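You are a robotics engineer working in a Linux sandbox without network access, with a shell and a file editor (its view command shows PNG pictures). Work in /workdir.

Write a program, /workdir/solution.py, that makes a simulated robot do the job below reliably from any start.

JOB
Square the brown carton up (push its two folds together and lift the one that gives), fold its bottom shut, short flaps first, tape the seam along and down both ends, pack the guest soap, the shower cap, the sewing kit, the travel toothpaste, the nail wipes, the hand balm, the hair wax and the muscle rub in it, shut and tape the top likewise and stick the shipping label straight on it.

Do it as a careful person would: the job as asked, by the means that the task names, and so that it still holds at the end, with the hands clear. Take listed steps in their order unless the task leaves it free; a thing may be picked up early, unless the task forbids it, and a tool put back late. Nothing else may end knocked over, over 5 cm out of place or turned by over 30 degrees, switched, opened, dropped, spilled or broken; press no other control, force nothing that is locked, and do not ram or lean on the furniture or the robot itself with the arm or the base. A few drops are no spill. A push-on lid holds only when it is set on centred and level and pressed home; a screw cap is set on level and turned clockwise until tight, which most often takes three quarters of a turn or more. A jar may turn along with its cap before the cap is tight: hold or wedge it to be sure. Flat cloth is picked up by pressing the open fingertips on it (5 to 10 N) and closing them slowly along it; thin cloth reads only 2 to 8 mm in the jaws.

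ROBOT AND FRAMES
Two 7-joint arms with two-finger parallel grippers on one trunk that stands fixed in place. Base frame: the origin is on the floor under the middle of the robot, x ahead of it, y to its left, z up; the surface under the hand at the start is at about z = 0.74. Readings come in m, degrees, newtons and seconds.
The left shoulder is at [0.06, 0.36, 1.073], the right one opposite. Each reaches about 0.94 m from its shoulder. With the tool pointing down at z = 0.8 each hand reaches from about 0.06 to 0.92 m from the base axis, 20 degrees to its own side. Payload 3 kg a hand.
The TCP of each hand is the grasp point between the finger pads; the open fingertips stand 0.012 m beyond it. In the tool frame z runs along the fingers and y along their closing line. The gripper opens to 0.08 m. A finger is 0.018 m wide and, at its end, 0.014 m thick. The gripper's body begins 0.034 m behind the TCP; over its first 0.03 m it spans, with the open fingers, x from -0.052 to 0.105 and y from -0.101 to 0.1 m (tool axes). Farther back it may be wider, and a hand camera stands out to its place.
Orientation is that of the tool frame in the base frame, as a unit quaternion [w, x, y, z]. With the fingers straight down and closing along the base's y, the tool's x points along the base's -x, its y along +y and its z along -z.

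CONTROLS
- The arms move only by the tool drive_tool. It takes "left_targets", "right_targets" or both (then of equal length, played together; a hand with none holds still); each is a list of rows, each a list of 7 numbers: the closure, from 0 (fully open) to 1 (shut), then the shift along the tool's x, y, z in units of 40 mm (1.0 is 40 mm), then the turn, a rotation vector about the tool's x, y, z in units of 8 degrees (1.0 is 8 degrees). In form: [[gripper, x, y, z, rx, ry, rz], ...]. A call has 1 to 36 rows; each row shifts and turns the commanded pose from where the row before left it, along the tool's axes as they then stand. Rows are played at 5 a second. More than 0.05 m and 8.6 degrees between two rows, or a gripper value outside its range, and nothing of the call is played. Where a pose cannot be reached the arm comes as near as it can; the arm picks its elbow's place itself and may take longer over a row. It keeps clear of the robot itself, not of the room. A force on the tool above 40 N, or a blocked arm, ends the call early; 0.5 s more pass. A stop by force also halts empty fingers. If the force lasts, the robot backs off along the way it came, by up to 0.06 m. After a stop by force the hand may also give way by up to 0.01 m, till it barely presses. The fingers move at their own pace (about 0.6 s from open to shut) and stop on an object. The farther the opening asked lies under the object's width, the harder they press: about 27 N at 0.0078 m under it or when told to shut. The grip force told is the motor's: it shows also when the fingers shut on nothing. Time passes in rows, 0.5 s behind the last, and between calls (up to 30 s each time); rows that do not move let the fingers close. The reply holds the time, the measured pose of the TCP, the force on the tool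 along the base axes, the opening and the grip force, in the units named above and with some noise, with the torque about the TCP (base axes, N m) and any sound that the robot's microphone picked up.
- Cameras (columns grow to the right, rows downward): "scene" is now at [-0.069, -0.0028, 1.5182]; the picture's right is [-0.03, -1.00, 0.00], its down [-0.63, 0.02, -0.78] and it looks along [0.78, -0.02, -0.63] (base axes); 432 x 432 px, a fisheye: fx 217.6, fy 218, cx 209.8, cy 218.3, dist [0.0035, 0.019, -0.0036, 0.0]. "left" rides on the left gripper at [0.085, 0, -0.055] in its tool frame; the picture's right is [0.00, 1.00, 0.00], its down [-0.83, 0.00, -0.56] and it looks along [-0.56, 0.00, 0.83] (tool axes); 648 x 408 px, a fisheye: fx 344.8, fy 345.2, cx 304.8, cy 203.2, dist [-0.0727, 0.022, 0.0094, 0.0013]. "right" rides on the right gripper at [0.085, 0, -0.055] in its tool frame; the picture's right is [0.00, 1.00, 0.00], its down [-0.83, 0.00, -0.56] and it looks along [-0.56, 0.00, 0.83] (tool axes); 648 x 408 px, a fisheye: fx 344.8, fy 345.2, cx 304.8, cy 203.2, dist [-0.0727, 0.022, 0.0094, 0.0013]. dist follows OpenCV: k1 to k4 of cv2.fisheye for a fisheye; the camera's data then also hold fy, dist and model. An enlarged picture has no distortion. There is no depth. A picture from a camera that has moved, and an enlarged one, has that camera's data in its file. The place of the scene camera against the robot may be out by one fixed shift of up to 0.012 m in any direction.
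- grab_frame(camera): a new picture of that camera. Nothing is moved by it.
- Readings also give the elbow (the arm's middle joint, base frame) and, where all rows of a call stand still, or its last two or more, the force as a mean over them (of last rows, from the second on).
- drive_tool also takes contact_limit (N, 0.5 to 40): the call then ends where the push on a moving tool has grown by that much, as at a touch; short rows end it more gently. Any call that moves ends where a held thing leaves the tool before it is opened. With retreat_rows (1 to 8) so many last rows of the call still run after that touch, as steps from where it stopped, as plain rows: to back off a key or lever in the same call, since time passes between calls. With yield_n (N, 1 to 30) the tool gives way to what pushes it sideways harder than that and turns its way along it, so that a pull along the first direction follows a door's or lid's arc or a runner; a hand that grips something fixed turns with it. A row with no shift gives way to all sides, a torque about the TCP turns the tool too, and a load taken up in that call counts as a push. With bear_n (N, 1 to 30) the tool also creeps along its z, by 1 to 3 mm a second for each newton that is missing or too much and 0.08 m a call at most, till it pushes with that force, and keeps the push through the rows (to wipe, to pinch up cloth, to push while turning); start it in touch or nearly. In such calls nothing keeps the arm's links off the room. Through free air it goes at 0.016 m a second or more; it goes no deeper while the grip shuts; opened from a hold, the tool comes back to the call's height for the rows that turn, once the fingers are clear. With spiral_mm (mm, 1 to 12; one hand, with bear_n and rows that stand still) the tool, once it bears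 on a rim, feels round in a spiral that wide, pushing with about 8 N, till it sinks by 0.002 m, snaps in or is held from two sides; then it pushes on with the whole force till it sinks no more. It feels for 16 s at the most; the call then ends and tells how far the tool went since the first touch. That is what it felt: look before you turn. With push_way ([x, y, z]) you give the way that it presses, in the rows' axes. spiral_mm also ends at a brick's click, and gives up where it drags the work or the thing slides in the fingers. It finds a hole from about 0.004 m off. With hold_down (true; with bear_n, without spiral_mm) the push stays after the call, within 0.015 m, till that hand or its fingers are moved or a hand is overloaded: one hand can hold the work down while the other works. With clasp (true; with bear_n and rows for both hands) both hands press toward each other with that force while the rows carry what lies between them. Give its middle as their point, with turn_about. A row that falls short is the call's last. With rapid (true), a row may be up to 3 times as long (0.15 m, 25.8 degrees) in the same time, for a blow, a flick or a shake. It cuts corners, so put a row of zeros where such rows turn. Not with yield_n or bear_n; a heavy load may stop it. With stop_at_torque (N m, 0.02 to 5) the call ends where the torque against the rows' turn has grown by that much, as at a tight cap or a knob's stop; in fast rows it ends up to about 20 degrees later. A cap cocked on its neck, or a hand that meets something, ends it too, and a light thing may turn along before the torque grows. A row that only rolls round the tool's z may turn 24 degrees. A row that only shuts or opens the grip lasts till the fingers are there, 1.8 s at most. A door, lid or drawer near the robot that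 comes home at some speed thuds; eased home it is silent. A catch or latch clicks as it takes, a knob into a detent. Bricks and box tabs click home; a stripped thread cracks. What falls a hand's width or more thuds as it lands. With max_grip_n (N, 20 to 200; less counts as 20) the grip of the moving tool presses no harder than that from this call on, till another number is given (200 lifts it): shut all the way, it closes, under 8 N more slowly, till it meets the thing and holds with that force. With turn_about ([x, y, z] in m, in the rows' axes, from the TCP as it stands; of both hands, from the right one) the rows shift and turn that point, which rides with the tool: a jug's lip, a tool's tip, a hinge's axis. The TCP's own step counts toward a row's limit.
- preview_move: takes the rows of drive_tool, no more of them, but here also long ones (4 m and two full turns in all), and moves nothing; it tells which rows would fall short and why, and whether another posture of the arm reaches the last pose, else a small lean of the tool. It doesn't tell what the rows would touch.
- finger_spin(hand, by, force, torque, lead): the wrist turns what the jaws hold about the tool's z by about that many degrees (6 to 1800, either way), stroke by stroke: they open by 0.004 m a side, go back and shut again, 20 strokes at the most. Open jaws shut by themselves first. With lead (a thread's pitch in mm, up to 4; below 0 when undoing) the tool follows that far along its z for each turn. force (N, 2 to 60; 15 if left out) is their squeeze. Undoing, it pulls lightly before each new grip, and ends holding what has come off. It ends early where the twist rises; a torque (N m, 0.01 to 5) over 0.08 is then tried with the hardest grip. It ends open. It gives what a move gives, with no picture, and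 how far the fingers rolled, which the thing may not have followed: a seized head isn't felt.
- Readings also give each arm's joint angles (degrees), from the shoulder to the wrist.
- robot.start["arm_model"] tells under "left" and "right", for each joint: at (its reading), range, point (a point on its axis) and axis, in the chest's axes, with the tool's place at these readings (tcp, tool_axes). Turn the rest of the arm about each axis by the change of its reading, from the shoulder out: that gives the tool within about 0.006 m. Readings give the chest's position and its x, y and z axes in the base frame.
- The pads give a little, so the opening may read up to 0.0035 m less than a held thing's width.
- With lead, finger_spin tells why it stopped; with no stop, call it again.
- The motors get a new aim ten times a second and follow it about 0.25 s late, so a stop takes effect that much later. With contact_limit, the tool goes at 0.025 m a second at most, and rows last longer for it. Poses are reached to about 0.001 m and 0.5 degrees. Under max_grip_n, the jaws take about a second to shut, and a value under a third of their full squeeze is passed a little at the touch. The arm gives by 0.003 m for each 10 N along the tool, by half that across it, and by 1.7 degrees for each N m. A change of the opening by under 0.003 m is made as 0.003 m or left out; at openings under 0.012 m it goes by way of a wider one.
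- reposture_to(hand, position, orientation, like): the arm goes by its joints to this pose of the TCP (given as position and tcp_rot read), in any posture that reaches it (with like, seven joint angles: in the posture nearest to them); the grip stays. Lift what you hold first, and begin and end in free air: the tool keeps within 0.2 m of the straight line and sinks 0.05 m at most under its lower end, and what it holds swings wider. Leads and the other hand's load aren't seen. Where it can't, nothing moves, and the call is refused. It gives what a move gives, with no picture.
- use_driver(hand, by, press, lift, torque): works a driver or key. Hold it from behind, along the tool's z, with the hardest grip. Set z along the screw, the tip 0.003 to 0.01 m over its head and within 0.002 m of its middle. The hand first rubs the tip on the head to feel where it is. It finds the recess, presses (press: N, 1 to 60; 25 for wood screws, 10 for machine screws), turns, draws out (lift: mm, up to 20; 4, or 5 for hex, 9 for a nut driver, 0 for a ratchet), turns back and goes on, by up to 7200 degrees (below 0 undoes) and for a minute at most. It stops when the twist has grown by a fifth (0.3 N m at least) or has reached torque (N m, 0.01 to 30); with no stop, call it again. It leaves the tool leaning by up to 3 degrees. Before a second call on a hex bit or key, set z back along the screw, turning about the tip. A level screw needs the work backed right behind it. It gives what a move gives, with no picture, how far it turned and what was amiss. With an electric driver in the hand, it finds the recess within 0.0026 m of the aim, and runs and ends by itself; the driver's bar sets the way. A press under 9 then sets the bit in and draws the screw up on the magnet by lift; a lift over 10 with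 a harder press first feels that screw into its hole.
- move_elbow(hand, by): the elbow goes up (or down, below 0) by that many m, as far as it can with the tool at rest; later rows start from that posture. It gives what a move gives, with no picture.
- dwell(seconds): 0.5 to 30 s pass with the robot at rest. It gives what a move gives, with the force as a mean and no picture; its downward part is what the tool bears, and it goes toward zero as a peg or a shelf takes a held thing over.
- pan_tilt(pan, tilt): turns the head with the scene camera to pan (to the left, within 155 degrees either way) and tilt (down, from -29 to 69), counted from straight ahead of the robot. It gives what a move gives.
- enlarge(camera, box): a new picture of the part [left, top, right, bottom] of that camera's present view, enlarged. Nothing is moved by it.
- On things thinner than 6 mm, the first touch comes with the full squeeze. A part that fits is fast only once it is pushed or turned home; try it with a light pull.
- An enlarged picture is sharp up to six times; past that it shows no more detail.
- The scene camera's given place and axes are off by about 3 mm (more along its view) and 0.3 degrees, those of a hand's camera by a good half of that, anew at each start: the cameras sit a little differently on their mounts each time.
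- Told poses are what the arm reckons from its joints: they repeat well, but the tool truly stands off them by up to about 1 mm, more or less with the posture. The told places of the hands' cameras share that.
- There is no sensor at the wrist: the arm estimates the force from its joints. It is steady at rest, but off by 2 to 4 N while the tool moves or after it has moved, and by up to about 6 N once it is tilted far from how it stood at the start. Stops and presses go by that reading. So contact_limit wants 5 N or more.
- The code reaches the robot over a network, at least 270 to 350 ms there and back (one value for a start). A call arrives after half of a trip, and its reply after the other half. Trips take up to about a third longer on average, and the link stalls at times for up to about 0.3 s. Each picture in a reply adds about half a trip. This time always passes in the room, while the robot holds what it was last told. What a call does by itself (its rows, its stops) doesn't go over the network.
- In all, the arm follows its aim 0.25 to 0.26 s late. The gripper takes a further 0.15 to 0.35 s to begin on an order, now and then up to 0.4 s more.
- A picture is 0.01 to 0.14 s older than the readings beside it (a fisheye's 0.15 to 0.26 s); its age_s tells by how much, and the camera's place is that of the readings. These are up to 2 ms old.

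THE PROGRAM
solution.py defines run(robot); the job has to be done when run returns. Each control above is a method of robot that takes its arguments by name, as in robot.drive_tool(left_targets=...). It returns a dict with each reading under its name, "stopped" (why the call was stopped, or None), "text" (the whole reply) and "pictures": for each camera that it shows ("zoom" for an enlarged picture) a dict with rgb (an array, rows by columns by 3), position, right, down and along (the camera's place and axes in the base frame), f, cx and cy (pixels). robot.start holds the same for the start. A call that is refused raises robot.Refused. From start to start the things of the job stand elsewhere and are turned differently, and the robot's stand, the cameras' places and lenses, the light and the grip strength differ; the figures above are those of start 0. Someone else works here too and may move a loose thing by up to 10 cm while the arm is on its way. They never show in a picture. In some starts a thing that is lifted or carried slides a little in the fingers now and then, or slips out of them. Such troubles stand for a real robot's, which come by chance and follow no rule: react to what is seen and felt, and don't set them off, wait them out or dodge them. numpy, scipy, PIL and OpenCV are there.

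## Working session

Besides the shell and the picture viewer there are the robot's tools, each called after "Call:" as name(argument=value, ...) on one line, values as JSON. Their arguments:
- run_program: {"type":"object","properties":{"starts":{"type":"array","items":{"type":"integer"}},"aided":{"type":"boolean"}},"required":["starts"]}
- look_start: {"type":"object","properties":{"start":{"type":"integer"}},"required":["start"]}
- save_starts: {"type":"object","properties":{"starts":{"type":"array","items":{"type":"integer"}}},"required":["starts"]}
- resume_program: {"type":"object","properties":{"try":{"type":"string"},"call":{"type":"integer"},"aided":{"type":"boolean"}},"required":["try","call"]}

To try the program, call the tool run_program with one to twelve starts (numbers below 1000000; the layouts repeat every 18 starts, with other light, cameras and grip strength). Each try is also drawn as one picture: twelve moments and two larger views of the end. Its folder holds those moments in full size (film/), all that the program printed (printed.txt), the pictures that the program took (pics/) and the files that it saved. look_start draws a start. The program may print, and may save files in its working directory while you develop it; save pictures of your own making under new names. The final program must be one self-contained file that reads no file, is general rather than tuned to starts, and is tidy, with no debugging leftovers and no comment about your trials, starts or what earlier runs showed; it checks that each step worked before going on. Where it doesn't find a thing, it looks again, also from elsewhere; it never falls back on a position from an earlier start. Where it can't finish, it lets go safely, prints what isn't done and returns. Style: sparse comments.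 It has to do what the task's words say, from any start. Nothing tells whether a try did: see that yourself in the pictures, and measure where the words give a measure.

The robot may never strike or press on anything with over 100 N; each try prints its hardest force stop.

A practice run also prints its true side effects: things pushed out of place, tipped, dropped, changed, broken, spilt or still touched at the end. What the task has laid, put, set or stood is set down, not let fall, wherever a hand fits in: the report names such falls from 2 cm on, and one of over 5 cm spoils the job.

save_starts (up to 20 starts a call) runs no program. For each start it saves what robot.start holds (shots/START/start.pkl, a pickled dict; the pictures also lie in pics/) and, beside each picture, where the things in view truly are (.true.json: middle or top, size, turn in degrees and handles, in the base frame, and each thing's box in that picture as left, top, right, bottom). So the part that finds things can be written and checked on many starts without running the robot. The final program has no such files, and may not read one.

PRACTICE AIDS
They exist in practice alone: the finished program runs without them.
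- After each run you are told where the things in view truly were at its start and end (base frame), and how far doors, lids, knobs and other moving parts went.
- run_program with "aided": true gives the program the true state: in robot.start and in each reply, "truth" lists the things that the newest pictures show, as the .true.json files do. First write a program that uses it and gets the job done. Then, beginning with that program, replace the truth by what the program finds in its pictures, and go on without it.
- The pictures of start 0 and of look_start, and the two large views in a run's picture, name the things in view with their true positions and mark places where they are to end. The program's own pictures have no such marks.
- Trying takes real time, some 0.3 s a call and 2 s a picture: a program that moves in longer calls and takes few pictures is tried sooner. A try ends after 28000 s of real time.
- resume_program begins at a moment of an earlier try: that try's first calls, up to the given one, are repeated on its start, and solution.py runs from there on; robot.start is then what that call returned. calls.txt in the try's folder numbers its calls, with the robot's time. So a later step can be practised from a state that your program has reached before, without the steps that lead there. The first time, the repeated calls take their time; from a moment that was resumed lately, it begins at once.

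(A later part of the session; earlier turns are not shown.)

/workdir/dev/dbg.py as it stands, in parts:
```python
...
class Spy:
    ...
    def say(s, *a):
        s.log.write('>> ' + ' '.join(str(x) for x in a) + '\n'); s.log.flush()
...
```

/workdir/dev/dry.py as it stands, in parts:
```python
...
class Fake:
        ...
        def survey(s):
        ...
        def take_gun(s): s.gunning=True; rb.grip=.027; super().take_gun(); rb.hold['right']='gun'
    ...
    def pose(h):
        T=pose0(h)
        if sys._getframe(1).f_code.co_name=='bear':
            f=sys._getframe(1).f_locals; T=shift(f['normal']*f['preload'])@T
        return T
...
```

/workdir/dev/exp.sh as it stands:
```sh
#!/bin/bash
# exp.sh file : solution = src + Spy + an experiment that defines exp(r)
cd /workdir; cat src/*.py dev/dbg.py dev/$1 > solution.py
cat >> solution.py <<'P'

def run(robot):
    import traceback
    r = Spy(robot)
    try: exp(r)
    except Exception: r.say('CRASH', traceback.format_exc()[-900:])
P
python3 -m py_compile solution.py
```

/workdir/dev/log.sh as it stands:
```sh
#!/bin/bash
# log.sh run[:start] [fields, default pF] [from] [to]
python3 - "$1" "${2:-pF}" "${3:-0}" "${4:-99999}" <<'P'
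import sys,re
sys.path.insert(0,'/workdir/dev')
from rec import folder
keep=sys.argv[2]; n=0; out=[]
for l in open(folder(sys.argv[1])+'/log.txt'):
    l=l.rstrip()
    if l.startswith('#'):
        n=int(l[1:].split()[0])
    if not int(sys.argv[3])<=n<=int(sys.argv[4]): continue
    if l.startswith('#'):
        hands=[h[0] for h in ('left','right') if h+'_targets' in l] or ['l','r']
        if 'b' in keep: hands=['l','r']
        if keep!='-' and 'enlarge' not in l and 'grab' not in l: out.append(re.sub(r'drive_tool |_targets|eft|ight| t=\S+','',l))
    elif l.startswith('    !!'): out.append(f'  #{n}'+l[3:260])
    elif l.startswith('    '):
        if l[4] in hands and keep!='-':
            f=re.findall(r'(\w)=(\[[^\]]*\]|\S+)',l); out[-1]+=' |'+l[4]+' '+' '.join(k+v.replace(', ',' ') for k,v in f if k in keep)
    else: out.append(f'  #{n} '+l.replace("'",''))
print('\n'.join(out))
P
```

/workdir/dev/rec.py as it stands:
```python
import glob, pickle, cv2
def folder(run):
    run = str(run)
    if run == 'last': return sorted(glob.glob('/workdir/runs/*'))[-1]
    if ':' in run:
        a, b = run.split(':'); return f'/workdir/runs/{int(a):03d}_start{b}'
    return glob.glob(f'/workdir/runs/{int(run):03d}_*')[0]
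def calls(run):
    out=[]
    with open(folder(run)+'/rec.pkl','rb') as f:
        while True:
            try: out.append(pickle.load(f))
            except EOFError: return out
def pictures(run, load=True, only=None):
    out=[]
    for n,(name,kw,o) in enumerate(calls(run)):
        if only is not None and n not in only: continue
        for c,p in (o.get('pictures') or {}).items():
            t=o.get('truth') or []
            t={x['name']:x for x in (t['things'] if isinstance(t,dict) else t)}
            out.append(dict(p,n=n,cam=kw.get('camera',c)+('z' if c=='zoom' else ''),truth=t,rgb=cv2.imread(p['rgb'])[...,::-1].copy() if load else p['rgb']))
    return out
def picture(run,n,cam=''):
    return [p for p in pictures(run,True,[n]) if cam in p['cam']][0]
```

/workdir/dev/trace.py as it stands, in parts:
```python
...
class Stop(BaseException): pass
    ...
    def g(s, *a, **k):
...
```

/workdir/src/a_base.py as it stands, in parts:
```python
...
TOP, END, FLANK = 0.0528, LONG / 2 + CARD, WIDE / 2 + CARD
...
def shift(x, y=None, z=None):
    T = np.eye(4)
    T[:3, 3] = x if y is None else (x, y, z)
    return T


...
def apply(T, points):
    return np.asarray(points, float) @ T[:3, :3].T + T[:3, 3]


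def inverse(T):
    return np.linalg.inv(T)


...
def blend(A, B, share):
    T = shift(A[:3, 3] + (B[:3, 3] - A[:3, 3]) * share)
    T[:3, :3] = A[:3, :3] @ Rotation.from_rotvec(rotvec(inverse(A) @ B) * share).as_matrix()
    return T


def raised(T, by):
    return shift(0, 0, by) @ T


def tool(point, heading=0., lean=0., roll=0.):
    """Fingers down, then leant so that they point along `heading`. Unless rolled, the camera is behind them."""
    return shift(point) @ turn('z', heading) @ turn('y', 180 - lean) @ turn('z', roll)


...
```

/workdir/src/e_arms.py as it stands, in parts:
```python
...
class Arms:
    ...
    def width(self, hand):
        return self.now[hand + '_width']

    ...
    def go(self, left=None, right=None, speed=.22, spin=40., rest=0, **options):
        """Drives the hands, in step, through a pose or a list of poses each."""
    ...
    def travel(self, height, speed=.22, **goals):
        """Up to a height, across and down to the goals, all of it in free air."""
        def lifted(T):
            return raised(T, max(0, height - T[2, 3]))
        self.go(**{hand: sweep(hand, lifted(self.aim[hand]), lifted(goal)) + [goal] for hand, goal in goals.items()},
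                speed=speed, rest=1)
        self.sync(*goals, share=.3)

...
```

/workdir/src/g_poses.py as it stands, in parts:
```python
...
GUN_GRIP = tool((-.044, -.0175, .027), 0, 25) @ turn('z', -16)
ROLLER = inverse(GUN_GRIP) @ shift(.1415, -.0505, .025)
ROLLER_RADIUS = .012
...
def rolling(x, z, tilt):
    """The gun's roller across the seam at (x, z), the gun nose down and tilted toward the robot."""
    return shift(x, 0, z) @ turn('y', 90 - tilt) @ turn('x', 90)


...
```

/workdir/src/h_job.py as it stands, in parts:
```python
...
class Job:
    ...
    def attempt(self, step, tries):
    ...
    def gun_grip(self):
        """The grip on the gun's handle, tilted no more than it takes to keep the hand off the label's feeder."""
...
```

```bash
cd /workdir; for d in runs/06[27]_* runs/07[4678]_* runs/087_*; do r=$(basename $d); r=${r%%_*}:${r##*start}; for n in $(awk '/^#/{n=substr($1,2)} /!!.*left the tool/{print n}' $d/log.txt); do echo "== $r"; dev/log.sh $r pFw $((n-2)) $n | grep -v '>>' | cut -c1-120 | sed 's/; the commanded.*//; s/the held thing left the tool//'; done; done
```

```text
== 062:36
#38 l=1 contact_limit=12 |l p[0.7411 0.0897 0.7643] F[0.7 0.8 1.3] w0.0646
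#39 l=4 |l p[0.7412 0.0896 0.7643] F[0.6 1.3 1.0] w0.0415
#40 l=14 |l p[0.7519 0.1273 0.8803] F[-0.9 -0.6 -1.0] w0.0
  #40 !! stopped in row 5 (left hand): 
== 062:36
#76 l=1 contact_limit=12 |l p[0.8911 0.2058 0.7685] F[1.4 0.9 -0.3] w0.08
#77 l=4 |l p[0.891 0.2059 0.7684] F[1.6 0.3 -0.9] w0.0679
#78 l=15 |l p[0.8127 0.1753 0.7888] F[0.3 0.5 -0.6] w0.0524
  #78 !! stopped in row 15 (left hand): 
== 062:38
#245 l=1 contact_limit=12 |l p[0.806 0.175 0.7727] F[-1.3 0.5 -0.3] w0.0641
#246 l=4 |l p[0.8059 0.1751 0.7726] F[-1.3 0.6 -0.4] w0.039
#247 l=14 |l p[0.7201 0.1137 0.9598] F[-0.5 0.5 -0.8] w0.0151
  #247 !! heard: thud | stopped in row 9 (left hand): 
== 067:38
#117 r=3 |r p[0.695 -0.37 0.7671] F[-2.1 -1.5 1.1] w0.0554
#118 r=4 |r p[0.6957 -0.3702 0.7674] F[0.1 -1.8 3.6] w0.0277
#119 r=10 |r p[0.6957 -0.37 0.8632] F[-0.6 -0.1 1.0] w0.0
  #119 !! stopped in row 4 (right hand): 
== 074:37
#493 r=2 |r p[0.3971 0.0089 0.9734] F[-1.1 -0.9 -1.7] w0.0272
#494 r=19 |r p[0.6551 -0.4735 0.9685] F[-0.5 0.5 -4.8] w0.0269
#495 r=6 |r p[0.7504 -0.4775 0.8531] F[-0.5 -0.5 -1.5] w0.0
  #495 !! heard: thud | stopped in row 4 (right hand): 
== 074:41
#214 l=1 contact_limit=12 |l p[0.6444 0.2907 0.768] F[1.0 -1.0 0.6] w0.0659
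#215 l=4 |l p[0.6444 0.2906 0.7683] F[0.9 -1.1 0.7] w0.0412
#216 l=2 |l p[0.6442 0.2909 0.8517] F[0.9 -0.3 0.1] w0.0312
  #216 !! stopped in row 2 (left hand): 
== 076:42
#11 l=1 contact_limit=12 |l p[0.5742 0.2057 0.7638] F[0.1 0.9 1.0] w0.0661
#12 l=4 |l p[0.5742 0.2057 0.764] F[0.2 1.1 1.0] w0.0414
#13 l=2 |l p[0.5737 0.2061 0.814] F[-0.9 1.0 -0.7] w0.0256
  #13 !! stopped in row 2 (left hand): 
== 076:43
#52 l=2 |l p[0.859 0.0998 0.812] F[-0.2 0.1 -1.6] w0.058
#53 l=10 |l p[0.7369 0.4495 0.8182] F[-0.8 -1.5 -0.7] w0.058
#54 l=2 |l p[0.7366 0.4501 0.7815] F[-2.1 0.8 -0.8] w0.0079
  #54 !! stopped in row 2 (left hand): 
== 077:46
#290 l=1 contact_limit=12 |l p[0.8103 0.1749 0.7724] F[-1.0 -0.6 0.4] w0.0638
#291 l=4 |l p[0.8103 0.1749 0.7724] F[-1.5 -0.4 0.5] w0.0384
#292 l=4 |l p[0.8108 0.1741 0.9163] F[-0.3 -1.2 1.7] w0.0
  #292 !! heard: thud | stopped in row 4 (left hand): 
== 077:63
#87 r=2 |r p[0.8576 -0.1302 0.8132] F[-0.3 1.4 -4.4] w0.0269
#88 r=13 |r p[0.7509 -0.6331 0.859] F[1.2 0.8 -2.5] w0.0266
#89 r=4 |r p[0.7515 -0.633 0.7842] F[0.3 1.2 -2.2] w0.0
  #89 !! stopped in row 4 (right hand): 
== 087:53
#195 l=1 contact_limit=12 |l p[0.7474 0.2278 0.7701] F[-0.6 -2.1 1.6] w0.0537
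#196 l=4 |l p[0.7474 0.2278 0.7704] F[-0.7 -2.2 1.5] w0.0413
#197 l=4 |l p[0.7472 0.2277 0.9177] F[0.1 -1.4 0.8] w0.0313
  #197 !! stopped in row 4 (left hand): 
== 087:67
#253 l=4 |l p[0.6071 0.3282 0.7715] F[0.3 0.0 2.6] w0.039
#254 l=2 |l p[0.607 0.3284 0.8269] F[-1.3 2.8 0.7] w0.039
#255 l=10 |l p[0.6737 0.108 0.9182] F[-0.4 0.1 1.8] w0.0
  #255 !! heard: thud | stopped in row 7 (left hand): 
== 087:70
#208 l=1 contact_limit=12 |l p[0.7705 0.3228 0.7684] F[-0.4 -0.7 0.6] w0.0643
#209 l=4 |l p[0.7705 0.323 0.7684] F[-0.3 -1.1 0.2] w0.0385
#210 l=2 |l p[0.7701 0.3226 0.8183] F[-0.2 -0.4 1.3] w0.0285
  #210 !! stopped in row 2 (left hand): 
== 087:70
#273 l=1 contact_limit=12 |l p[0.8131 0.1746 0.7711] F[-0.4 -0.1 1.3] w0.0638
#274 l=4 |l p[0.8133 0.1749 0.7714] F[-0.3 0.5 1.4] w0.039
#275 l=3 |l p[0.8132 0.175 0.897] F[-0.1 -0.6 0.6] w0.004
  #275 !! stopped in row 3 (left hand): 
== 087:70
#355 r=4 |r p[0.6735 -0.4074 0.7723] F[0.4 0.9 5.2] w0.0278
#356 r=8 |r p[0.6551 -0.4088 0.9664] F[0.9 0.1 -5.0] w0.0272
#357 r=21 |r p[0.7122 -0.3192 0.9996] F[1.5 -1.5 -0.8] w0.0
  #357 !! stopped in row 6 (right hand): 
== 087:70
#459 r=4 |r p[0.7243 -0.4066 0.7738] F[1.5 -0.1 3.6] w0.028
#460 r=8 |r p[0.6553 -0.3995 0.9664] F[0.7 -1.4 -4.6] w0.0272
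#461 r=20 |r p[0.7208 -0.2978 1.0044] F[1.0 -2.2 -0.8] w0.0
  #461 !! stopped in row 7 (right hand): 
```

```bash
cd /workdir; cat > dev/x13.py <<'E'
def exp(r):
    j=Job(r); a=j.arms; j.survey(); j.carton=raised(j.spot,TOP); j.height=TOP
    a.travel(1,left=tool((.5,.45,1.05)))
    def look(tag,cam=False):
        r.grab_frame(camera='scene'); g=r.fresh.get('red tape gun')
        if cam: r.grab_frame(camera='right')
        G=a.pose('right')@inverse(GUN_GRIP)
        r.say(tag,g and (apply(inverse(G),g['centre']).round(4),g['centre'],g['yaw'],g.get('tilt')),a.width('right'),a.now['right_force'],a.now['right_ft_torque'])
    for i in range(4):
        try:
            j.take_gun(); r.say('tilt',j.gun_grip()[1]); look('up',1)
            above=j.carton@rolling(END+ROLLER_RADIUS+.013,TOP+.028,0)@inverse(ROLLER)
            A,B=a.aim['right'],shift(0,-.15,0)@above
            if i%2:
                for s in (.2,.4,.6,.8,1): a.go(right=blend(A,B,s)); look(s)
            else: a.go(right=B); look(1)
            a.go(right=above); look('above',1)
        except Trouble as e: r.say('TROUBLE',e); look('lost',1)
        try: j.attempt(j.put_gun_back,1)
        except Trouble as e: r.say('TROUBLE',e); j.held=None
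        look('back')
E
dev/exp.sh x13.py
```

```text
(no output)
```

Call:
run_program(starts=[70], aided=true)

```text
start 70: the program ran to its end; ended at 203 s after 126 calls; force stops 0; side effects: none; picture: runs/088_start70/film.png
truly, at the start (base frame, m): guest soap middle [0.645, 0.223, 0.753], turned 150.0 degrees; brown carton inside top [0.699, 0.029, 0.818], turned -102.0 degrees; shower cap middle [0.775, 0.304, 0.752], turned -80.0 degrees; sewing kit middle [0.918, 0.145, 0.751], turned 151.0 degrees; travel toothpaste middle [0.931, 0.242, 0.753], turned -27.0 degrees; nail wipes middle [0.762, 0.397, 0.755], turned -150.0 degrees; hand balm middle [0.746, 0.201, 0.758], turned 65.0 degrees; hair wax middle [0.557, 0.266, 0.758], turned 78.0 degrees; muscle rub middle [0.641, 0.392, 0.758], turned -45.0 degrees; shipping label middle [0.698, -0.535, 0.815], turned -98.0 degrees; brown carton back bottom flap middle [0.624, -0.108, 0.751], turned to 0.0 degrees (shut 90.0, open 0.0); brown carton right bottom flap middle [0.62, -0.143, 0.744], turned to -0.0 degrees (shut 90.0, open 0.0); brown carton front bottom flap middle [0.656, 0.038, 0.742], turned to 0.0 degrees (shut 90.0, open 0.0); brown carton back wall middle [0.711, -0.127, 0.751], turned to 178.0 degrees (shut 90.0, open 0.0); brown carton left bottom flap middle [0.667, 0.072, 0.748], turned to 0.0 degrees (shut 90.0, open 0.0); brown carton left wall middle [0.75, 0.054, 0.748], turned to 2.0 degrees (shut 90.0, open 0.0)
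truly, at the end (base frame, m): guest soap middle [0.645, 0.223, 0.753], turned 150.0 degrees; brown carton inside top [0.699, 0.029, 0.818], turned -102.0 degrees; shower cap middle [0.775, 0.304, 0.752], turned -80.0 degrees; sewing kit middle [0.918, 0.145, 0.751], turned 151.0 degrees; travel toothpaste middle [0.931, 0.242, 0.753], turned -27.0 degrees; nail wipes middle [0.762, 0.397, 0.755], turned -150.0 degrees; hand balm middle [0.746, 0.201, 0.758], turned 65.0 degrees; hair wax middle [0.557, 0.266, 0.758], turned 78.0 degrees; muscle rub middle [0.641, 0.392, 0.758], turned -45.0 degrees; shipping label middle [0.697, -0.535, 0.815], turned -98.0 degrees; label feeder middle [0.723, -0.539, 0.777], turned -98.0 degrees; red tape gun middle [0.656, -0.432, 0.769], turned 10.0 degrees; brown carton right wall middle [0.703, -0.162, 0.744], turned to 2.0 degrees (shut 90.0, open 0.0)
truly, parts that move: brown carton back bottom flap turns from 90 (shut) to 0 (open) degrees: 0 at the start, 0 to 0 on the way, 0 at the end; brown carton right bottom flap turns from 90 (shut) to 0 (open) degrees: -0 at the start, -0 to -0 on the way, -0 at the end; brown carton front bottom flap turns from 90 (shut) to 0 (open) degrees: 0 at the start, 0 to 0 on the way, 0 at the end; brown carton back wall turns from 90 (shut) to 0 (open) degrees: 178 at the start, 178 to 178 on the way, 178 at the end; brown carton left bottom flap turns from 90 (shut) to 0 (open) degrees: 0 at the start, 0 to 0 on the way, 0 at the end; brown carton left wall turns from 90 (shut) to 0 (open) degrees: 2 at the start, 2 to 2 on the way, 2 at the end; brown carton back top flap turns from 90 (shut) to 0 (open) degrees: 0 at the start, 0 to 0 on the way, 0 at the end; brown carton left top flap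 turns from 90 (shut) to 0 (open) degrees: 0 at the start, 0 to 0 on the way, 0 at the end
```

```bash
cd /workdir; grep '>>' runs/088_start70/log.txt | cut -c1-200; python3 dev/show.py 088:70 4 320 right
```

```text
>> tilt 8
>> up (array([-0.0082,  0.0016,  0.027 ]), [0.692, -0.385, 0.966], 1.0, 3) 0.0272 [0.3, 0.7, -4.2] [-0.3, 0.37, 0.01]
>> 1 (array([-0.0073,  0.0004,  0.0258]), [0.835, -0.151, 1.022], 64.0, 92) 0.027 [1.7, -1.1, -4.8] [0.09, 0.0, 0.17]
>> above (array([-0.0075,  0.0007,  0.0256]), [0.836, 0.0, 1.022], 63.0, 92) 0.027 [0.5, -0.5, -5.8] [0.1, -0.01, 0.17]
>> back (array([-0.0046,  0.0227, -0.1281]), [0.709, -0.391, 0.769], -1.0, 0) 0.055 [0.4, -1.6, -2.1] [-0.11, -0.02, 0.1]
>> tilt 10
>> up (array([-0.0076,  0.0007,  0.0265]), [0.692, -0.391, 0.966], 1.0, 3) 0.0272 [0.5, -0.7, -4.0] [-0.09, 0.2, 0.13]
>> 0.2 (array([-0.0076,  0.001 ,  0.0265]), [0.727, -0.348, 0.978], -11.0, 19) 0.0272 [0.6, 0.7, -6.3] [-0.34, 0.33, -0.13]
>> 0.4 (array([-0.0069,  0.0006,  0.0254]), [0.758, -0.303, 0.988], -20.0, 39) 0.0272 [1.5, -1.3, -6.1] [0.14, 0.4, 0.13]
>> 0.6 (array([-0.0066,  0.0001,  0.0261]), [0.786, -0.256, 0.998], -27.0, 58) 0.0272 [1.5, -0.1, -4.9] [0.11, 0.19, 0.19]
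>> 0.8 (array([-0.0073,  0.0009,  0.0263]), [0.811, -0.205, 1.009], -32.0, 76) 0.027 [2.6, -1.9, -5.7] [0.16, 0.13, 0.28]
>> 1 (array([-0.0059,  0.0003,  0.0268]), [0.834, -0.152, 1.021], 67.0, 92) 0.027 [2.4, -0.3, -5.9] [0.15, -0.03, 0.25]
>> above (array([-0.0063,  0.0003,  0.0257]), [0.834, -0.001, 1.021], 66.0, 92) 0.027 [1.6, -1.1, -4.0] [-0.17, -0.2, 0.14]
>> TROUBLE stopped in row 4 (right hand): the held thing left the tool; the commanded pose is now the measured one
>> back (array([ 0.0622,  0.0982, -0.2168]), [0.722, -0.378, 0.769], -20.0, 0) 0.0 [-0.1, -0.4, -0.8] [-0.06, -0.07, -0.11]
>> tilt 0
>> up (array([-0.0076,  0.0004,  0.0277]), [0.693, -0.38, 0.967], 1.0, 4) 0.0272 [0.4, -1.5, -5.3] [-0.18, 0.15, 0.18]
>> 1 (array([-0.0063,  0.0007,  0.0276]), [0.835, -0.153, 1.021], 74.0, 92) 0.0272 [1.7, -1.0, -5.7] [0.03, -0.02, 0.28]
>> above (array([-0.007 , -0.0004,  0.0269]), [0.834, -0.002, 1.021], 78.0, 92) 0.0272 [2.4, -0.6, -5.4] [0.11, -0.1, 0.34]
>> back (array([-0.0074,  0.0301, -0.1287]), [0.705, -0.395, 0.769], -8.0, 0) 0.0553 [0.1, -0.7, -1.3] [-0.27, -0.24, 0.04]
>> TROUBLE the tape gun cannot be taken
>> lost (array([-0.0055,  0.0063, -0.0118]), [0.656, -0.432, 0.769], 10.0, 0) 0.0555 [0.4, -0.1, 2.5] [-0.34, 0.11, 0.09]
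>> TROUBLE the tape gun cannot be taken
>> back (array([ 0.0142,  0.1004, -0.2088]), [0.656, -0.432, 0.769], 10.0, 0) 0.0553 [0.3, 0.5, -1.2] [-0.3, -0.26, -0.08]
22
```

```bash
cd /workdir; dev/log.sh 088:70 pFwg 60 126 | cut -c1-140 | tail -62 | grep -v '>> \(up\|1\|above\|0\.\)'; dev/log.sh 087:70 pq 356 357 | cut -c1-200;  dev/log.sh 087:70 pq 137 138 | cut -c1-200; dev/log.sh 087:70 pq 413 414 | cut -c1-200; dev/log.sh 088:70 pq 10 20 | cut -c1-140
```

```text
#64 r=3 |r p[0.6818 -0.381 0.7669] F[1.0 -0.2 -0.5] w0.055 g0.1
#65 r=4 |r p[0.6819 -0.3812 0.767] F[0.5 -0.8 -0.7] w0.0278 g25.0
#66 r=8 |r p[0.6566 -0.398 0.9666] F[0.4 -1.5 -5.3] w0.0272 g25.0
  #66 >> tilt 0
#69 r=15 |r p[0.8167 -0.1527 1.0587] F[1.7 -1.0 -5.7] w0.0272 g24.7
#71 r=4 |r p[0.817 -0.0021 1.058] F[2.4 -0.6 -5.4] w0.0272 g25.0
#74 r=1 |r p[0.8313 -0.0013 1.0647] F[1.6 -0.9 -5.5] w0.0272 g25.4
#75 r=20 |r p[0.6571 -0.4093 0.967] F[2.2 0.5 -4.6] w0.0272 g25.3
#76 r=5 |r p[0.6733 -0.4092 0.8122] F[1.1 0.0 -5.1] w0.0272 g25.2
#77 r=6 |r p[0.6733 -0.4089 0.785] F[0.2 -1.1 0.2] w0.0272 g24.8
#78 r=4 |r p[0.6733 -0.4091 0.7849] F[0.0 0.7 -0.5] w0.0553 g0.0
#79 r=9 |r p[0.6741 -0.4088 0.9324] F[0.1 -0.7 -1.3] w0.0553 g0.0
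  #80 >> back (array([-0.0074,  0.0301, -0.1287]), [0.705, -0.395, 0.769], -8.0, 0) 0.0553 [0.1, -0.7, -1.3] [-0.27, -0.24, 0.04]
#81 r=3 |r p[0.6339 -0.4086 0.9273] F[1.2 0.4 -0.6] w0.0553 g0.0
#83 r=4 |r p[0.6688 -0.4077 0.8196] F[0.1 -0.4 0.0] w0.0553 g0.0
#84 r=2 contact_limit=12 |r p[0.6691 -0.4073 0.7696] F[0.2 -0.7 0.0] w0.0553 g0.1
#85 r=3 |r p[0.6692 -0.4079 0.7698] F[0.7 -1.5 -0.3] w0.0553 g0.1
#86 r=4 |r p[0.6699 -0.4063 0.7731] F[2.1 0.8 4.0] w0.0278 g24.3
#87 r=8 |r p[0.6618 -0.4111 0.923] F[0.3 -0.2 -0.3] w0.0 g18.4
  #87 !! stopped in row 7 (right hand): the held thing left the tool; the commanded pose is now the measured one
#88 r=4 |r p[0.6618 -0.4111 0.9231] F[0.6 0.2 0.1] w0.0553 g0.0
#89 r=2 |r p[0.629 -0.4014 0.9268] F[0.4 -1.0 -0.9] w0.0553 g0.1
#91 r=4 |r p[0.5841 -0.4654 0.927] F[0.4 0.1 -0.6] w0.0553 g0.0
#93 r=4 |r p[0.624 -0.4563 0.821] F[1.0 1.3 -0.7] w0.0553 g0.1
#94 r=2 contact_limit=12 |r p[0.6243 -0.457 0.8132] F[1.8 -0.8 3.4] w0.0555 g0.8
  #94 !! stopped in row 1 (right hand): the force on the tool changed by as much as was asked; the commanded pose now lies on the row's line
#95 r=4 |r p[0.6241 -0.4568 0.8131] F[1.2 -2.4 3.5] w0.0555 g1.4
#96 r=7 |r p[0.5845 -0.4634 0.9264] F[1.3 0.5 -0.9] w0.0553 g0.1
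#98 r=4 |r p[0.6237 -0.456 0.8196] F[0.3 0.6 -1.3] w0.0553 g0.1
#99 r=2 contact_limit=12 |r p[0.6245 -0.4556 0.8137] F[0.1 0.1 2.1] w0.0555 g0.4
  #99 !! stopped in row 1 (right hand): the force on the tool changed by as much as was asked; the commanded pose now lies on the row's line
#100 r=4 |r p[0.6244 -0.4556 0.8137] F[0.4 -0.1 2.5] w0.0555 g0.3
  #100 >> TROUBLE the tape gun cannot be taken
  #102 >> lost (array([-0.0055,  0.0063, -0.0118]), [0.656, -0.432, 0.769], 10.0, 0) 0.0555 [0.4, -0.1, 2.5] [-0.34, 0.11, 0.09]
#103 r=7 |r p[0.5858 -0.4635 0.9261] F[1.4 0.0 -0.5] w0.0553 g0.0
#105 r=4 |r p[0.6231 -0.4564 0.8194] F[0.0 -1.0 0.8] w0.0553 g0.0
#106 r=2 contact_limit=12 |r p[0.6239 -0.4565 0.8127] F[0.4 0.9 4.2] w0.0555 g1.4
  #106 !! stopped in row 1 (right hand): the force on the tool changed by as much as was asked; the commanded pose now lies on the row's lin
#107 r=4 |r p[0.6239 -0.4564 0.8127] F[0.2 0.6 4.6] w0.0555 g0.9
#108 r=7 |r p[0.5844 -0.4644 0.9258] F[1.5 -0.8 -0.5] w0.0553 g0.0
#110 r=4 |r p[0.6233 -0.456 0.8188] F[-0.1 -0.7 -0.1] w0.0553 g0.0
#111 r=2 contact_limit=12 |r p[0.6234 -0.456 0.8128] F[0.7 -0.2 3.2] w0.0555 g0.4
  #111 !! stopped in row 1 (right hand): the force on the tool changed by as much as was asked; the commanded pose now lies on the row's lin
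#112 r=4 |r p[0.6235 -0.456 0.8129] F[0.8 -0.1 3.1] w0.0553 g0.5
#113 r=7 |r p[0.5854 -0.4642 0.9264] F[-0.5 0.0 -1.8] w0.0553 g0.0
#115 r=4 |r p[0.6248 -0.4565 0.8191] F[0.2 0.2 -0.2] w0.0553 g0.0
#116 r=2 contact_limit=12 |r p[0.6249 -0.4575 0.8138] F[1.0 0.7 3.0] w0.0553 g0.3
  #116 !! stopped in row 1 (right hand): the force on the tool changed by as much as was asked; the commanded pose now lies on the row's lin
#117 r=4 |r p[0.6249 -0.4575 0.8139] F[0.4 0.4 3.4] w0.0553 g0.3
#118 r=7 |r p[0.5855 -0.4636 0.9258] F[0.4 0.0 -1.0] w0.0553 g0.0
#120 r=4 |r p[0.6235 -0.4556 0.8192] F[1.1 -0.2 0.8] w0.0553 g0.1
#121 r=2 contact_limit=12 |r p[0.6241 -0.4563 0.8134] F[0.1 0.3 2.7] w0.0553 g0.1
  #121 !! stopped in row 1 (right hand): the force on the tool changed by as much as was asked; the commanded pose now lies on the row's lin
#122 r=4 |r p[0.6241 -0.4563 0.8133] F[0.3 0.0 2.6] w0.0553 g0.9
#123 l=1 r=1 |l p[0.4998 0.4896 1.0798] F[-0.4 -0.8 -0.2] w0.08 g0.0 |r p[0.6237 -0.4564 0.822] F[1.8 0.7 -2.0] w0.0553 g0.0
#124 l=7 r=7 |l p[0.5 0.4895 1.0798] F[0.4 -1.4 1.0] w0.08 g0.0 |r p[0.6241 -0.4567 1.0191] F[0.3 0.3 -1.7] w0.0553 g0.0
#125 l=2 r=2 |l p[0.4998 0.5294 1.0902] F[-0.2 -0.5 1.2] w0.08 g0.0 |r p[0.6242 -0.4976 1.0289] F[0.3 0.5 -1.2] w0.0553 g0.0
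  #125 >> TROUBLE the tape gun cannot be taken
  #126 >> back (array([ 0.0142,  0.1004, -0.2088]), [0.656, -0.432, 0.769], 10.0, 0) 0.0553 [0.3, 0.5, -1.2] [-0.3, -0.26, -0.08]
#356 r=8 |r p[0.6551 -0.4088 0.9664] q[33.0 11.7 -35.7 132.0 26.9 15.3 -41.1]
  #356 >> gun none
#357 r=21 |r p[0.7122 -0.3192 0.9996] q[31.1 24.0 -35.6 102.9 37.4 58.5 -8.8]
  #357 !! stopped in row 6 (right hand): the held thing left the tool; the commanded pose is now the measured one
  #357 >> == put_gun_back t=809.3
  #357 >> TROUBLE in put_gun_back the tape gun slipped out
  #357 >> == let_go t=809.3
#137 r=9 |r p[0.6556 -0.4044 1.0124] q[37.1 5.6 -40.9 131.4 13.3 20.4 -30.7]
  #137 >> gun none
#138 r=21 |r p[0.8158 -0.0056 1.1322] q[22.4 50.5 -16.8 50.8 79.4 76.6 69.0]
#413 r=8 |r p[0.6557 -0.413 0.9671] q[41.3 13.5 -44.2 131.1 33.2 17.1 -46.4]
  #413 >> gun none
#414 r=21 |r p[0.8158 -0.0042 1.0582] q[24.8 53.8 -20.1 55.3 84.4 75.9 61.8]
#10 r=4 |r p[0.6743 -0.4049 0.82] q[10.5 32.5 -12.4 127.9 8.1 -5.2 -33.4]
#11 r=2 contact_limit=12 |r p[0.6744 -0.4048 0.7693] q[8.1 40.0 -9.9 124.8 7.8 -9.3 -32.8]
#12 r=3 |r p[0.6744 -0.4045 0.7695] q[8.4 40.0 -9.5 124.6 11.8 -9.2 -28.1]
#13 r=4 |r p[0.6751 -0.4032 0.7722] q[7.6 39.5 -8.6 124.7 11.6 -8.8 -28.2]
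#14 r=8 |r p[0.6562 -0.4042 0.9664] q[13.7 9.7 -16.8 132.6 15.2 14.1 -32.4]
  #14 >> tilt 8
  #16 >> up (array([-0.0082,  0.0016,  0.027 ]), [0.692, -0.385, 0.966], 1.0, 3) 0.0272 [0.3, 0.7, -4.2] [-0.3, 0.37, 0.01]
#17 r=15 |r p[0.817 -0.1522 1.0587] q[3.4 46.4 -1.2 64.5 68.1 79.4 55.7]
  #18 >> 1 (array([-0.0073,  0.0004,  0.0258]), [0.835, -0.151, 1.022], 64.0, 92) 0.027 [1.7, -1.1, -4.8] [0.09, 0.0, 0.17]
#19 r=4 |r p[0.8177 -0.0014 1.0585] q[13.5 53.3 2.5 54.0 67.3 68.9 63.9]
```

```bash
cd /workdir; dev/log.sh 088:70 pFwz 46 60 | cut -c1-140; python3 dev/show.py 088:70 4 320 16 21 35 49 58 62 68 72 82 90; cp /tmp/a.png /tmp/b.png; python3 dev/show.py 087:70 2 640 476 372; cp /tmp/a.png /tmp/c.png
```

```text
#46 r=3 |r p[0.8161 -0.1522 1.059] z[0.0 0.91 -0.42] F[2.4 -0.3 -5.9] w0.027
  #47 >> 1 (array([-0.0059,  0.0003,  0.0268]), [0.834, -0.152, 1.021], 67.0, 92) 0.027 [2.4, -0.3, -5.9] [0.15, -0.03, 0.25]
#48 r=4 |r p[0.8161 -0.0023 1.0586] z[0.0 0.91 -0.42] F[1.6 -1.1 -4.0] w0.027
  #50 >> above (array([-0.0063,  0.0003,  0.0257]), [0.834, -0.001, 1.021], 66.0, 92) 0.027 [1.6, -1.1, -4.0] [-0.17, -0.2, 0.14]
#51 r=1 |r p[0.8309 -0.0018 1.0632] z[0.0 0.91 -0.42] F[2.0 -0.6 -6.2] w0.027
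#52 r=20 |r p[0.6563 -0.4097 0.9666] z[0.42 0.0 -0.91] F[0.7 -0.1 -4.5] w0.027
#53 r=5 |r p[0.6737 -0.4098 0.8285] z[0.42 -0.16 -0.89] F[1.1 -1.1 0.2] w0.0
  #53 !! heard: thud | stopped in row 4 (right hand): the held thing left the tool; the commanded pose is now the measured one
#54 l=1 r=1 |l p[0.4997 0.4504 1.06] z[-0.0 -0.0 -1.0] F[0.8 -1.2 -1.1] w0.08 |r p[0.6736 -0.4098 0.8378] z[0.42 -0.16 -0.89] F[0.6 0.8 -1.1
#55 l=7 r=7 |l p[0.4997 0.4505 1.0599] z[-0.0 -0.0 -1.0] F[1.1 -1.5 -0.6] w0.08 |r p[0.6732 -0.4104 1.0193] z[0.42 -0.16 -0.89] F[0.3 0.8 -1
#56 l=3 r=3 |l p[0.4995 0.4914 1.0694] z[-0.0 -0.0 -1.0] F[0.7 -1.0 1.6] w0.08 |r p[0.6152 -0.4482 1.0293] z[0.42 -0.16 -0.89] F[-0.1 -0.4 -
  #56 >> TROUBLE stopped in row 4 (right hand): the held thing left the tool; the commanded pose is now the measured one
  #57 >> back (array([ 0.0622,  0.0982, -0.2168]), [0.722, -0.378, 0.769], -20.0, 0) 0.0 [-0.1, -0.4, -0.8] [-0.06, -0.07, -0.11]
#58 r=4 |r p[0.6335 -0.4078 0.9269] z[0.42 -0.01 -0.91] F[0.9 0.0 -0.8] w0.055
#60 r=4 |r p[0.6426 -0.3678 0.9268] z[0.4 -0.15 -0.91] F[0.5 -0.2 0.2] w0.055
7
2
```

View /tmp/b.png

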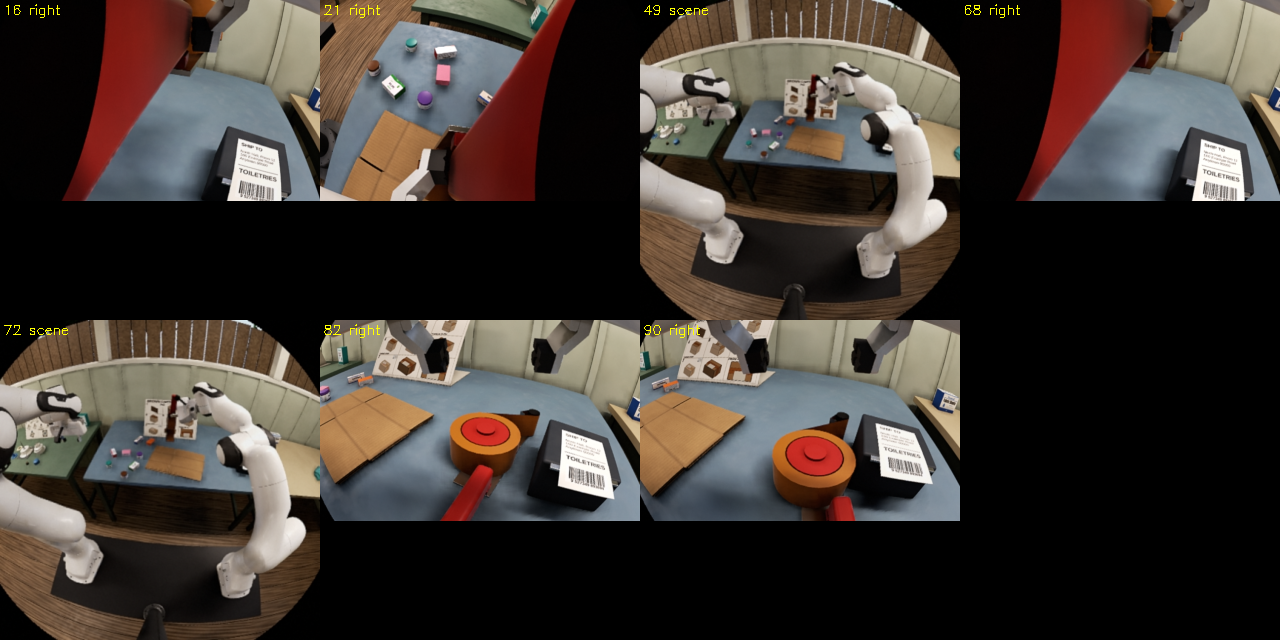

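View /tmp/c.png

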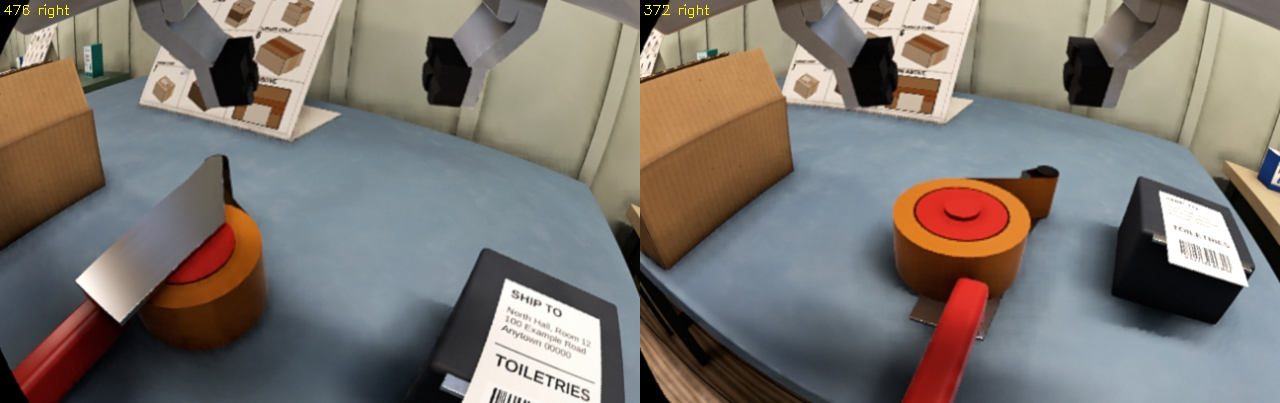

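```bash
cd /workdir; dev/log.sh 087:53 pFw 372 416 | cut -c1-150; python3 dev/show.py 087:53 2 640 414 415 416
```

```text
#372 r=19 |r p[0.6571 -0.334 0.9685] F[-1.1 -1.6 -3.9] w0.027
#373 r=5 |r p[0.6771 -0.3358 0.8] F[-2.4 -1.6 -2.2] w0.027
#374 r=7 |r p[0.6767 -0.3364 0.7691] F[-1.7 0.2 -3.6] w0.0267
#375 r=4 |r p[0.6769 -0.336 0.7696] F[-1.2 -0.5 0.5] w0.0548
#376 r=8 |r p[0.6767 -0.3353 0.9195] F[-1.1 -0.8 0.9] w0.0548
#377 l=3 |l p[0.6477 0.1024 0.9137] F[-3.8 -0.7 -0.2] w0.0575
#378 l=19 r=19 |l p[0.515 0.2396 1.0501] F[-2.4 -2.6 1.6] w0.0 |r p[0.5154 -0.1987 1.0508] F[-0.9 1.3 1.7] w0.0
#379 reposture_to hand=l position=[0.515, 0.23996749999999997, 1.05003] like=[18.799999999999997, -15, 0, 134.0, 0, 61.1, 33.8] orientation=[-0.000299
  #381 >> carton [0.6472 0.0246] 0.5 (0.7 1.1 0.5) z=0.792 [90. 90. 90. 88.] true {f: 90, l: 90, b: 90}
  #381 >> == stick_label t=868.1
#382 l=10 r=10 |l p[0.5503 0.35 0.9988] F[-1.6 -1.5 -1.4] w0.0 |r p[0.7441 -0.4532 0.9553] F[-2.1 -2.1 0.3] w0.0602
#384 r=14 |r p[0.5999 -0.3998 1.0208] F[-3.0 -0.8 1.7] w0.0602
#385 r=13 |r p[0.709 -0.4536 0.9319] F[-1.9 -2.2 1.8] w0.0602
#386 r=5 |r p[0.7177 -0.4536 0.8559] F[-1.2 -1.4 0.4] w0.0602
#387 r=6 |r p[0.7506 -0.4536 0.8336] F[-1.3 -1.0 1.2] w0.0602
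#388 r=4 |r p[0.7511 -0.4536 0.8336] F[-0.8 -4.2 1.0] w0.0003
#389 r=14 |r p[0.7208 -0.4533 0.9532] F[0.3 -0.4 0.3] w0.0003
#390 r=12 |r p[0.5994 -0.3999 1.0206] F[-1.1 -0.5 -0.3] w0.0003
#391 r=30 |r p[0.6001 -0.2995 1.0204] F[-1.6 -2.1 -0.7] w0.0003
#392 r=17 |r p[0.6359 -0.0114 0.9853] F[-1.0 -1.8 0.2] w0.0003
#393 l=18 |l p[0.7198 0.1167 0.9094] F[-3.8 -0.9 1.2] w0.0524
#394 r=18 |r p[0.6101 -0.0118 0.8719] F[-1.4 -2.6 8.4] w0.0003
#395 l=6 |l p[0.7199 0.0167 0.8724] F[-3.4 -0.8 0.0] w0.0524
#396 l=4 |l p[0.7204 0.016 0.8597] F[-6.4 0.7 6.9] w0.0524
#397 r=4 |r p[0.6101 -0.012 0.8719] F[-1.8 -0.7 0.2] w0.0124
#398 r=14 |r p[0.5676 -0.0117 0.8707] F[0.2 0.3 0.5] w0.0124
#399 r=23 |r p[0.6006 -0.2998 1.021] F[-3.0 -0.4 1.7] w0.0124
#400 l=1 |l p[0.7199 0.0161 0.87] F[-3.7 0.5 -0.6] w0.0524
#401 l=7 |l p[0.6686 -0.004 0.8684] F[-3.5 -1.2 2.2] w0.0424
#402 l=4 |l p[0.6693 -0.0034 0.8599] F[-3.8 0.3 11.4] w0.0424
#403 l=2 |l p[0.6683 -0.004 0.868] F[-2.4 0.4 1.9] w0.0424
#404 l=3 |l p[0.6543 -0.0044 0.8682] F[-2.0 -1.3 0.9] w0.0424
#405 l=4 |l p[0.6548 -0.004 0.8602] F[-5.3 -0.1 8.8] w0.0427
#406 l=2 |l p[0.6547 -0.0034 0.8681] F[-3.6 -0.8 0.5] w0.0424
#407 l=3 |l p[0.641 -0.0043 0.8681] F[-2.5 -1.4 1.5] w0.0424
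#408 l=4 |l p[0.6406 -0.0042 0.8601] F[-4.9 -1.0 9.9] w0.0424
#409 l=2 |l p[0.6405 -0.0042 0.8688] F[-3.2 -2.5 1.4] w0.0424
#410 l=3 |l p[0.627 -0.0046 0.8682] F[-4.0 -0.6 1.6] w0.0424
#411 l=4 |l p[0.6272 -0.004 0.86] F[-5.2 0.4 8.0] w0.0427
#412 l=2 |l p[0.6263 -0.0044 0.869] F[-3.7 -0.3 1.1] w0.0424
#413 l=5 |l p[0.6264 0.0964 0.9691] F[-3.2 -1.7 2.3] w0.0424
#414 l=22 r=22 |l p[0.5149 0.2405 1.0505] F[-1.3 -2.3 0.9] w0.0 |r p[0.5155 -0.1997 1.0506] F[-3.4 -1.8 0.2] w0.0
  #416 >> carton [0.6447 0.0176] 1.2 (0.2 1.1 0.2) z=0.792 [90. 90. 90. 88.] true {b: 90, f: 90, l: 90}
  #416 >> END t= 954.2
2
```

View /tmp/a.png

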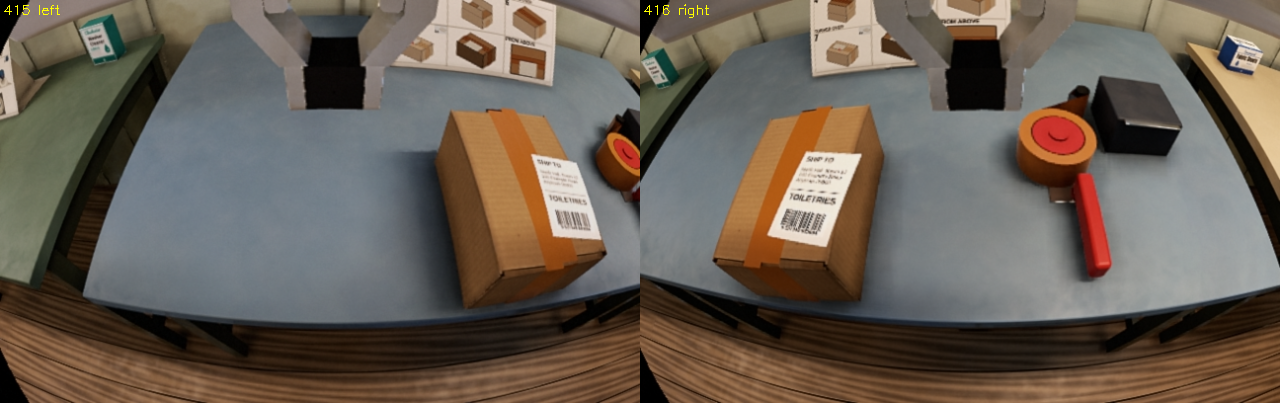

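```bash
cd /workdir; ls; wc -l src/*; cat dev/build.sh; cat dev/log.sh; cat dev/notes.sh
```

```text
__pycache__
dev
pics
runs
shots
solution.py
src
start0
  133 src/a_base.py
   47 src/b_shapes.py
  180 src/c_see.py
  149 src/d_find.py
  120 src/e_arms.py
   97 src/f_plan.py
  117 src/g_poses.py
  728 src/h_job.py
   26 src/z_run.py
 1597 total
#!/bin/bash
# build.sh [final | stop_after_method|- [run call]]
cd /workdir
if [ "$1" = final ]; then cat src/*.py > solution.py; else
cat src/*.py dev/dbg.py dev/trace.py > solution.py
if [ -n "$1" ] && [ "$1" != - ]; then sed -i "s/^STOP_AFTER = None/STOP_AFTER = '$1'/" solution.py; fi
if [ -n "$2" ]; then sed -i "s/^REPLAY = None/REPLAY = ('$2', $3)/" solution.py; fi; fi
python3 -m py_compile solution.py
#!/bin/bash
# log.sh run[:start] [fields, default pF] [from] [to]
python3 - "$1" "${2:-pF}" "${3:-0}" "${4:-99999}" <<'P'
import sys,re
sys.path.insert(0,'/workdir/dev')
from rec import folder
keep=sys.argv[2]; n=0; out=[]
for l in open(folder(sys.argv[1])+'/log.txt'):
    l=l.rstrip()
    if l.startswith('#'):
        n=int(l[1:].split()[0])
    if not int(sys.argv[3])<=n<=int(sys.argv[4]): continue
    if l.startswith('#'):
        hands=[h[0] for h in ('left','right') if h+'_targets' in l] or ['l','r']
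        if 'b' in keep: hands=['l','r']
        if keep!='-' and 'enlarge' not in l and 'grab' not in l: out.append(re.sub(r'drive_tool |_targets|eft|ight| t=\S+','',l))
    elif l.startswith('    !!'): out.append(f'  #{n}'+l[3:260])
    elif l.startswith('    '):
        if l[4] in hands and keep!='-':
            f=re.findall(r'(\w)=(\[[^\]]*\]|\S+)',l); out[-1]+=' |'+l[4]+' '+' '.join(k+v.replace(', ',' ') for k,v in f if k in keep)
    else: out.append(f'  #{n} '+l.replace("'",''))
print('\n'.join(out))
P
#!/bin/bash
# notes.sh run-prefix [grep pattern] : the traced remarks of runs
for d in /workdir/runs/$1*; do echo "--- $(basename $d)"; awk '/^#/{n=$1} /^>>/{sub(/^>> /,""); print n,$0} /^    !!/{if ($0 !~ /!! heard: (rip|snap|, )*$/) print n,substr($0,5,230)} /^(Traceback|  File|    [a-z]{3}|[A-Z])/{print}' $d/log.txt | grep -E "${2:-.}" | sed "s/'//g"; done
```

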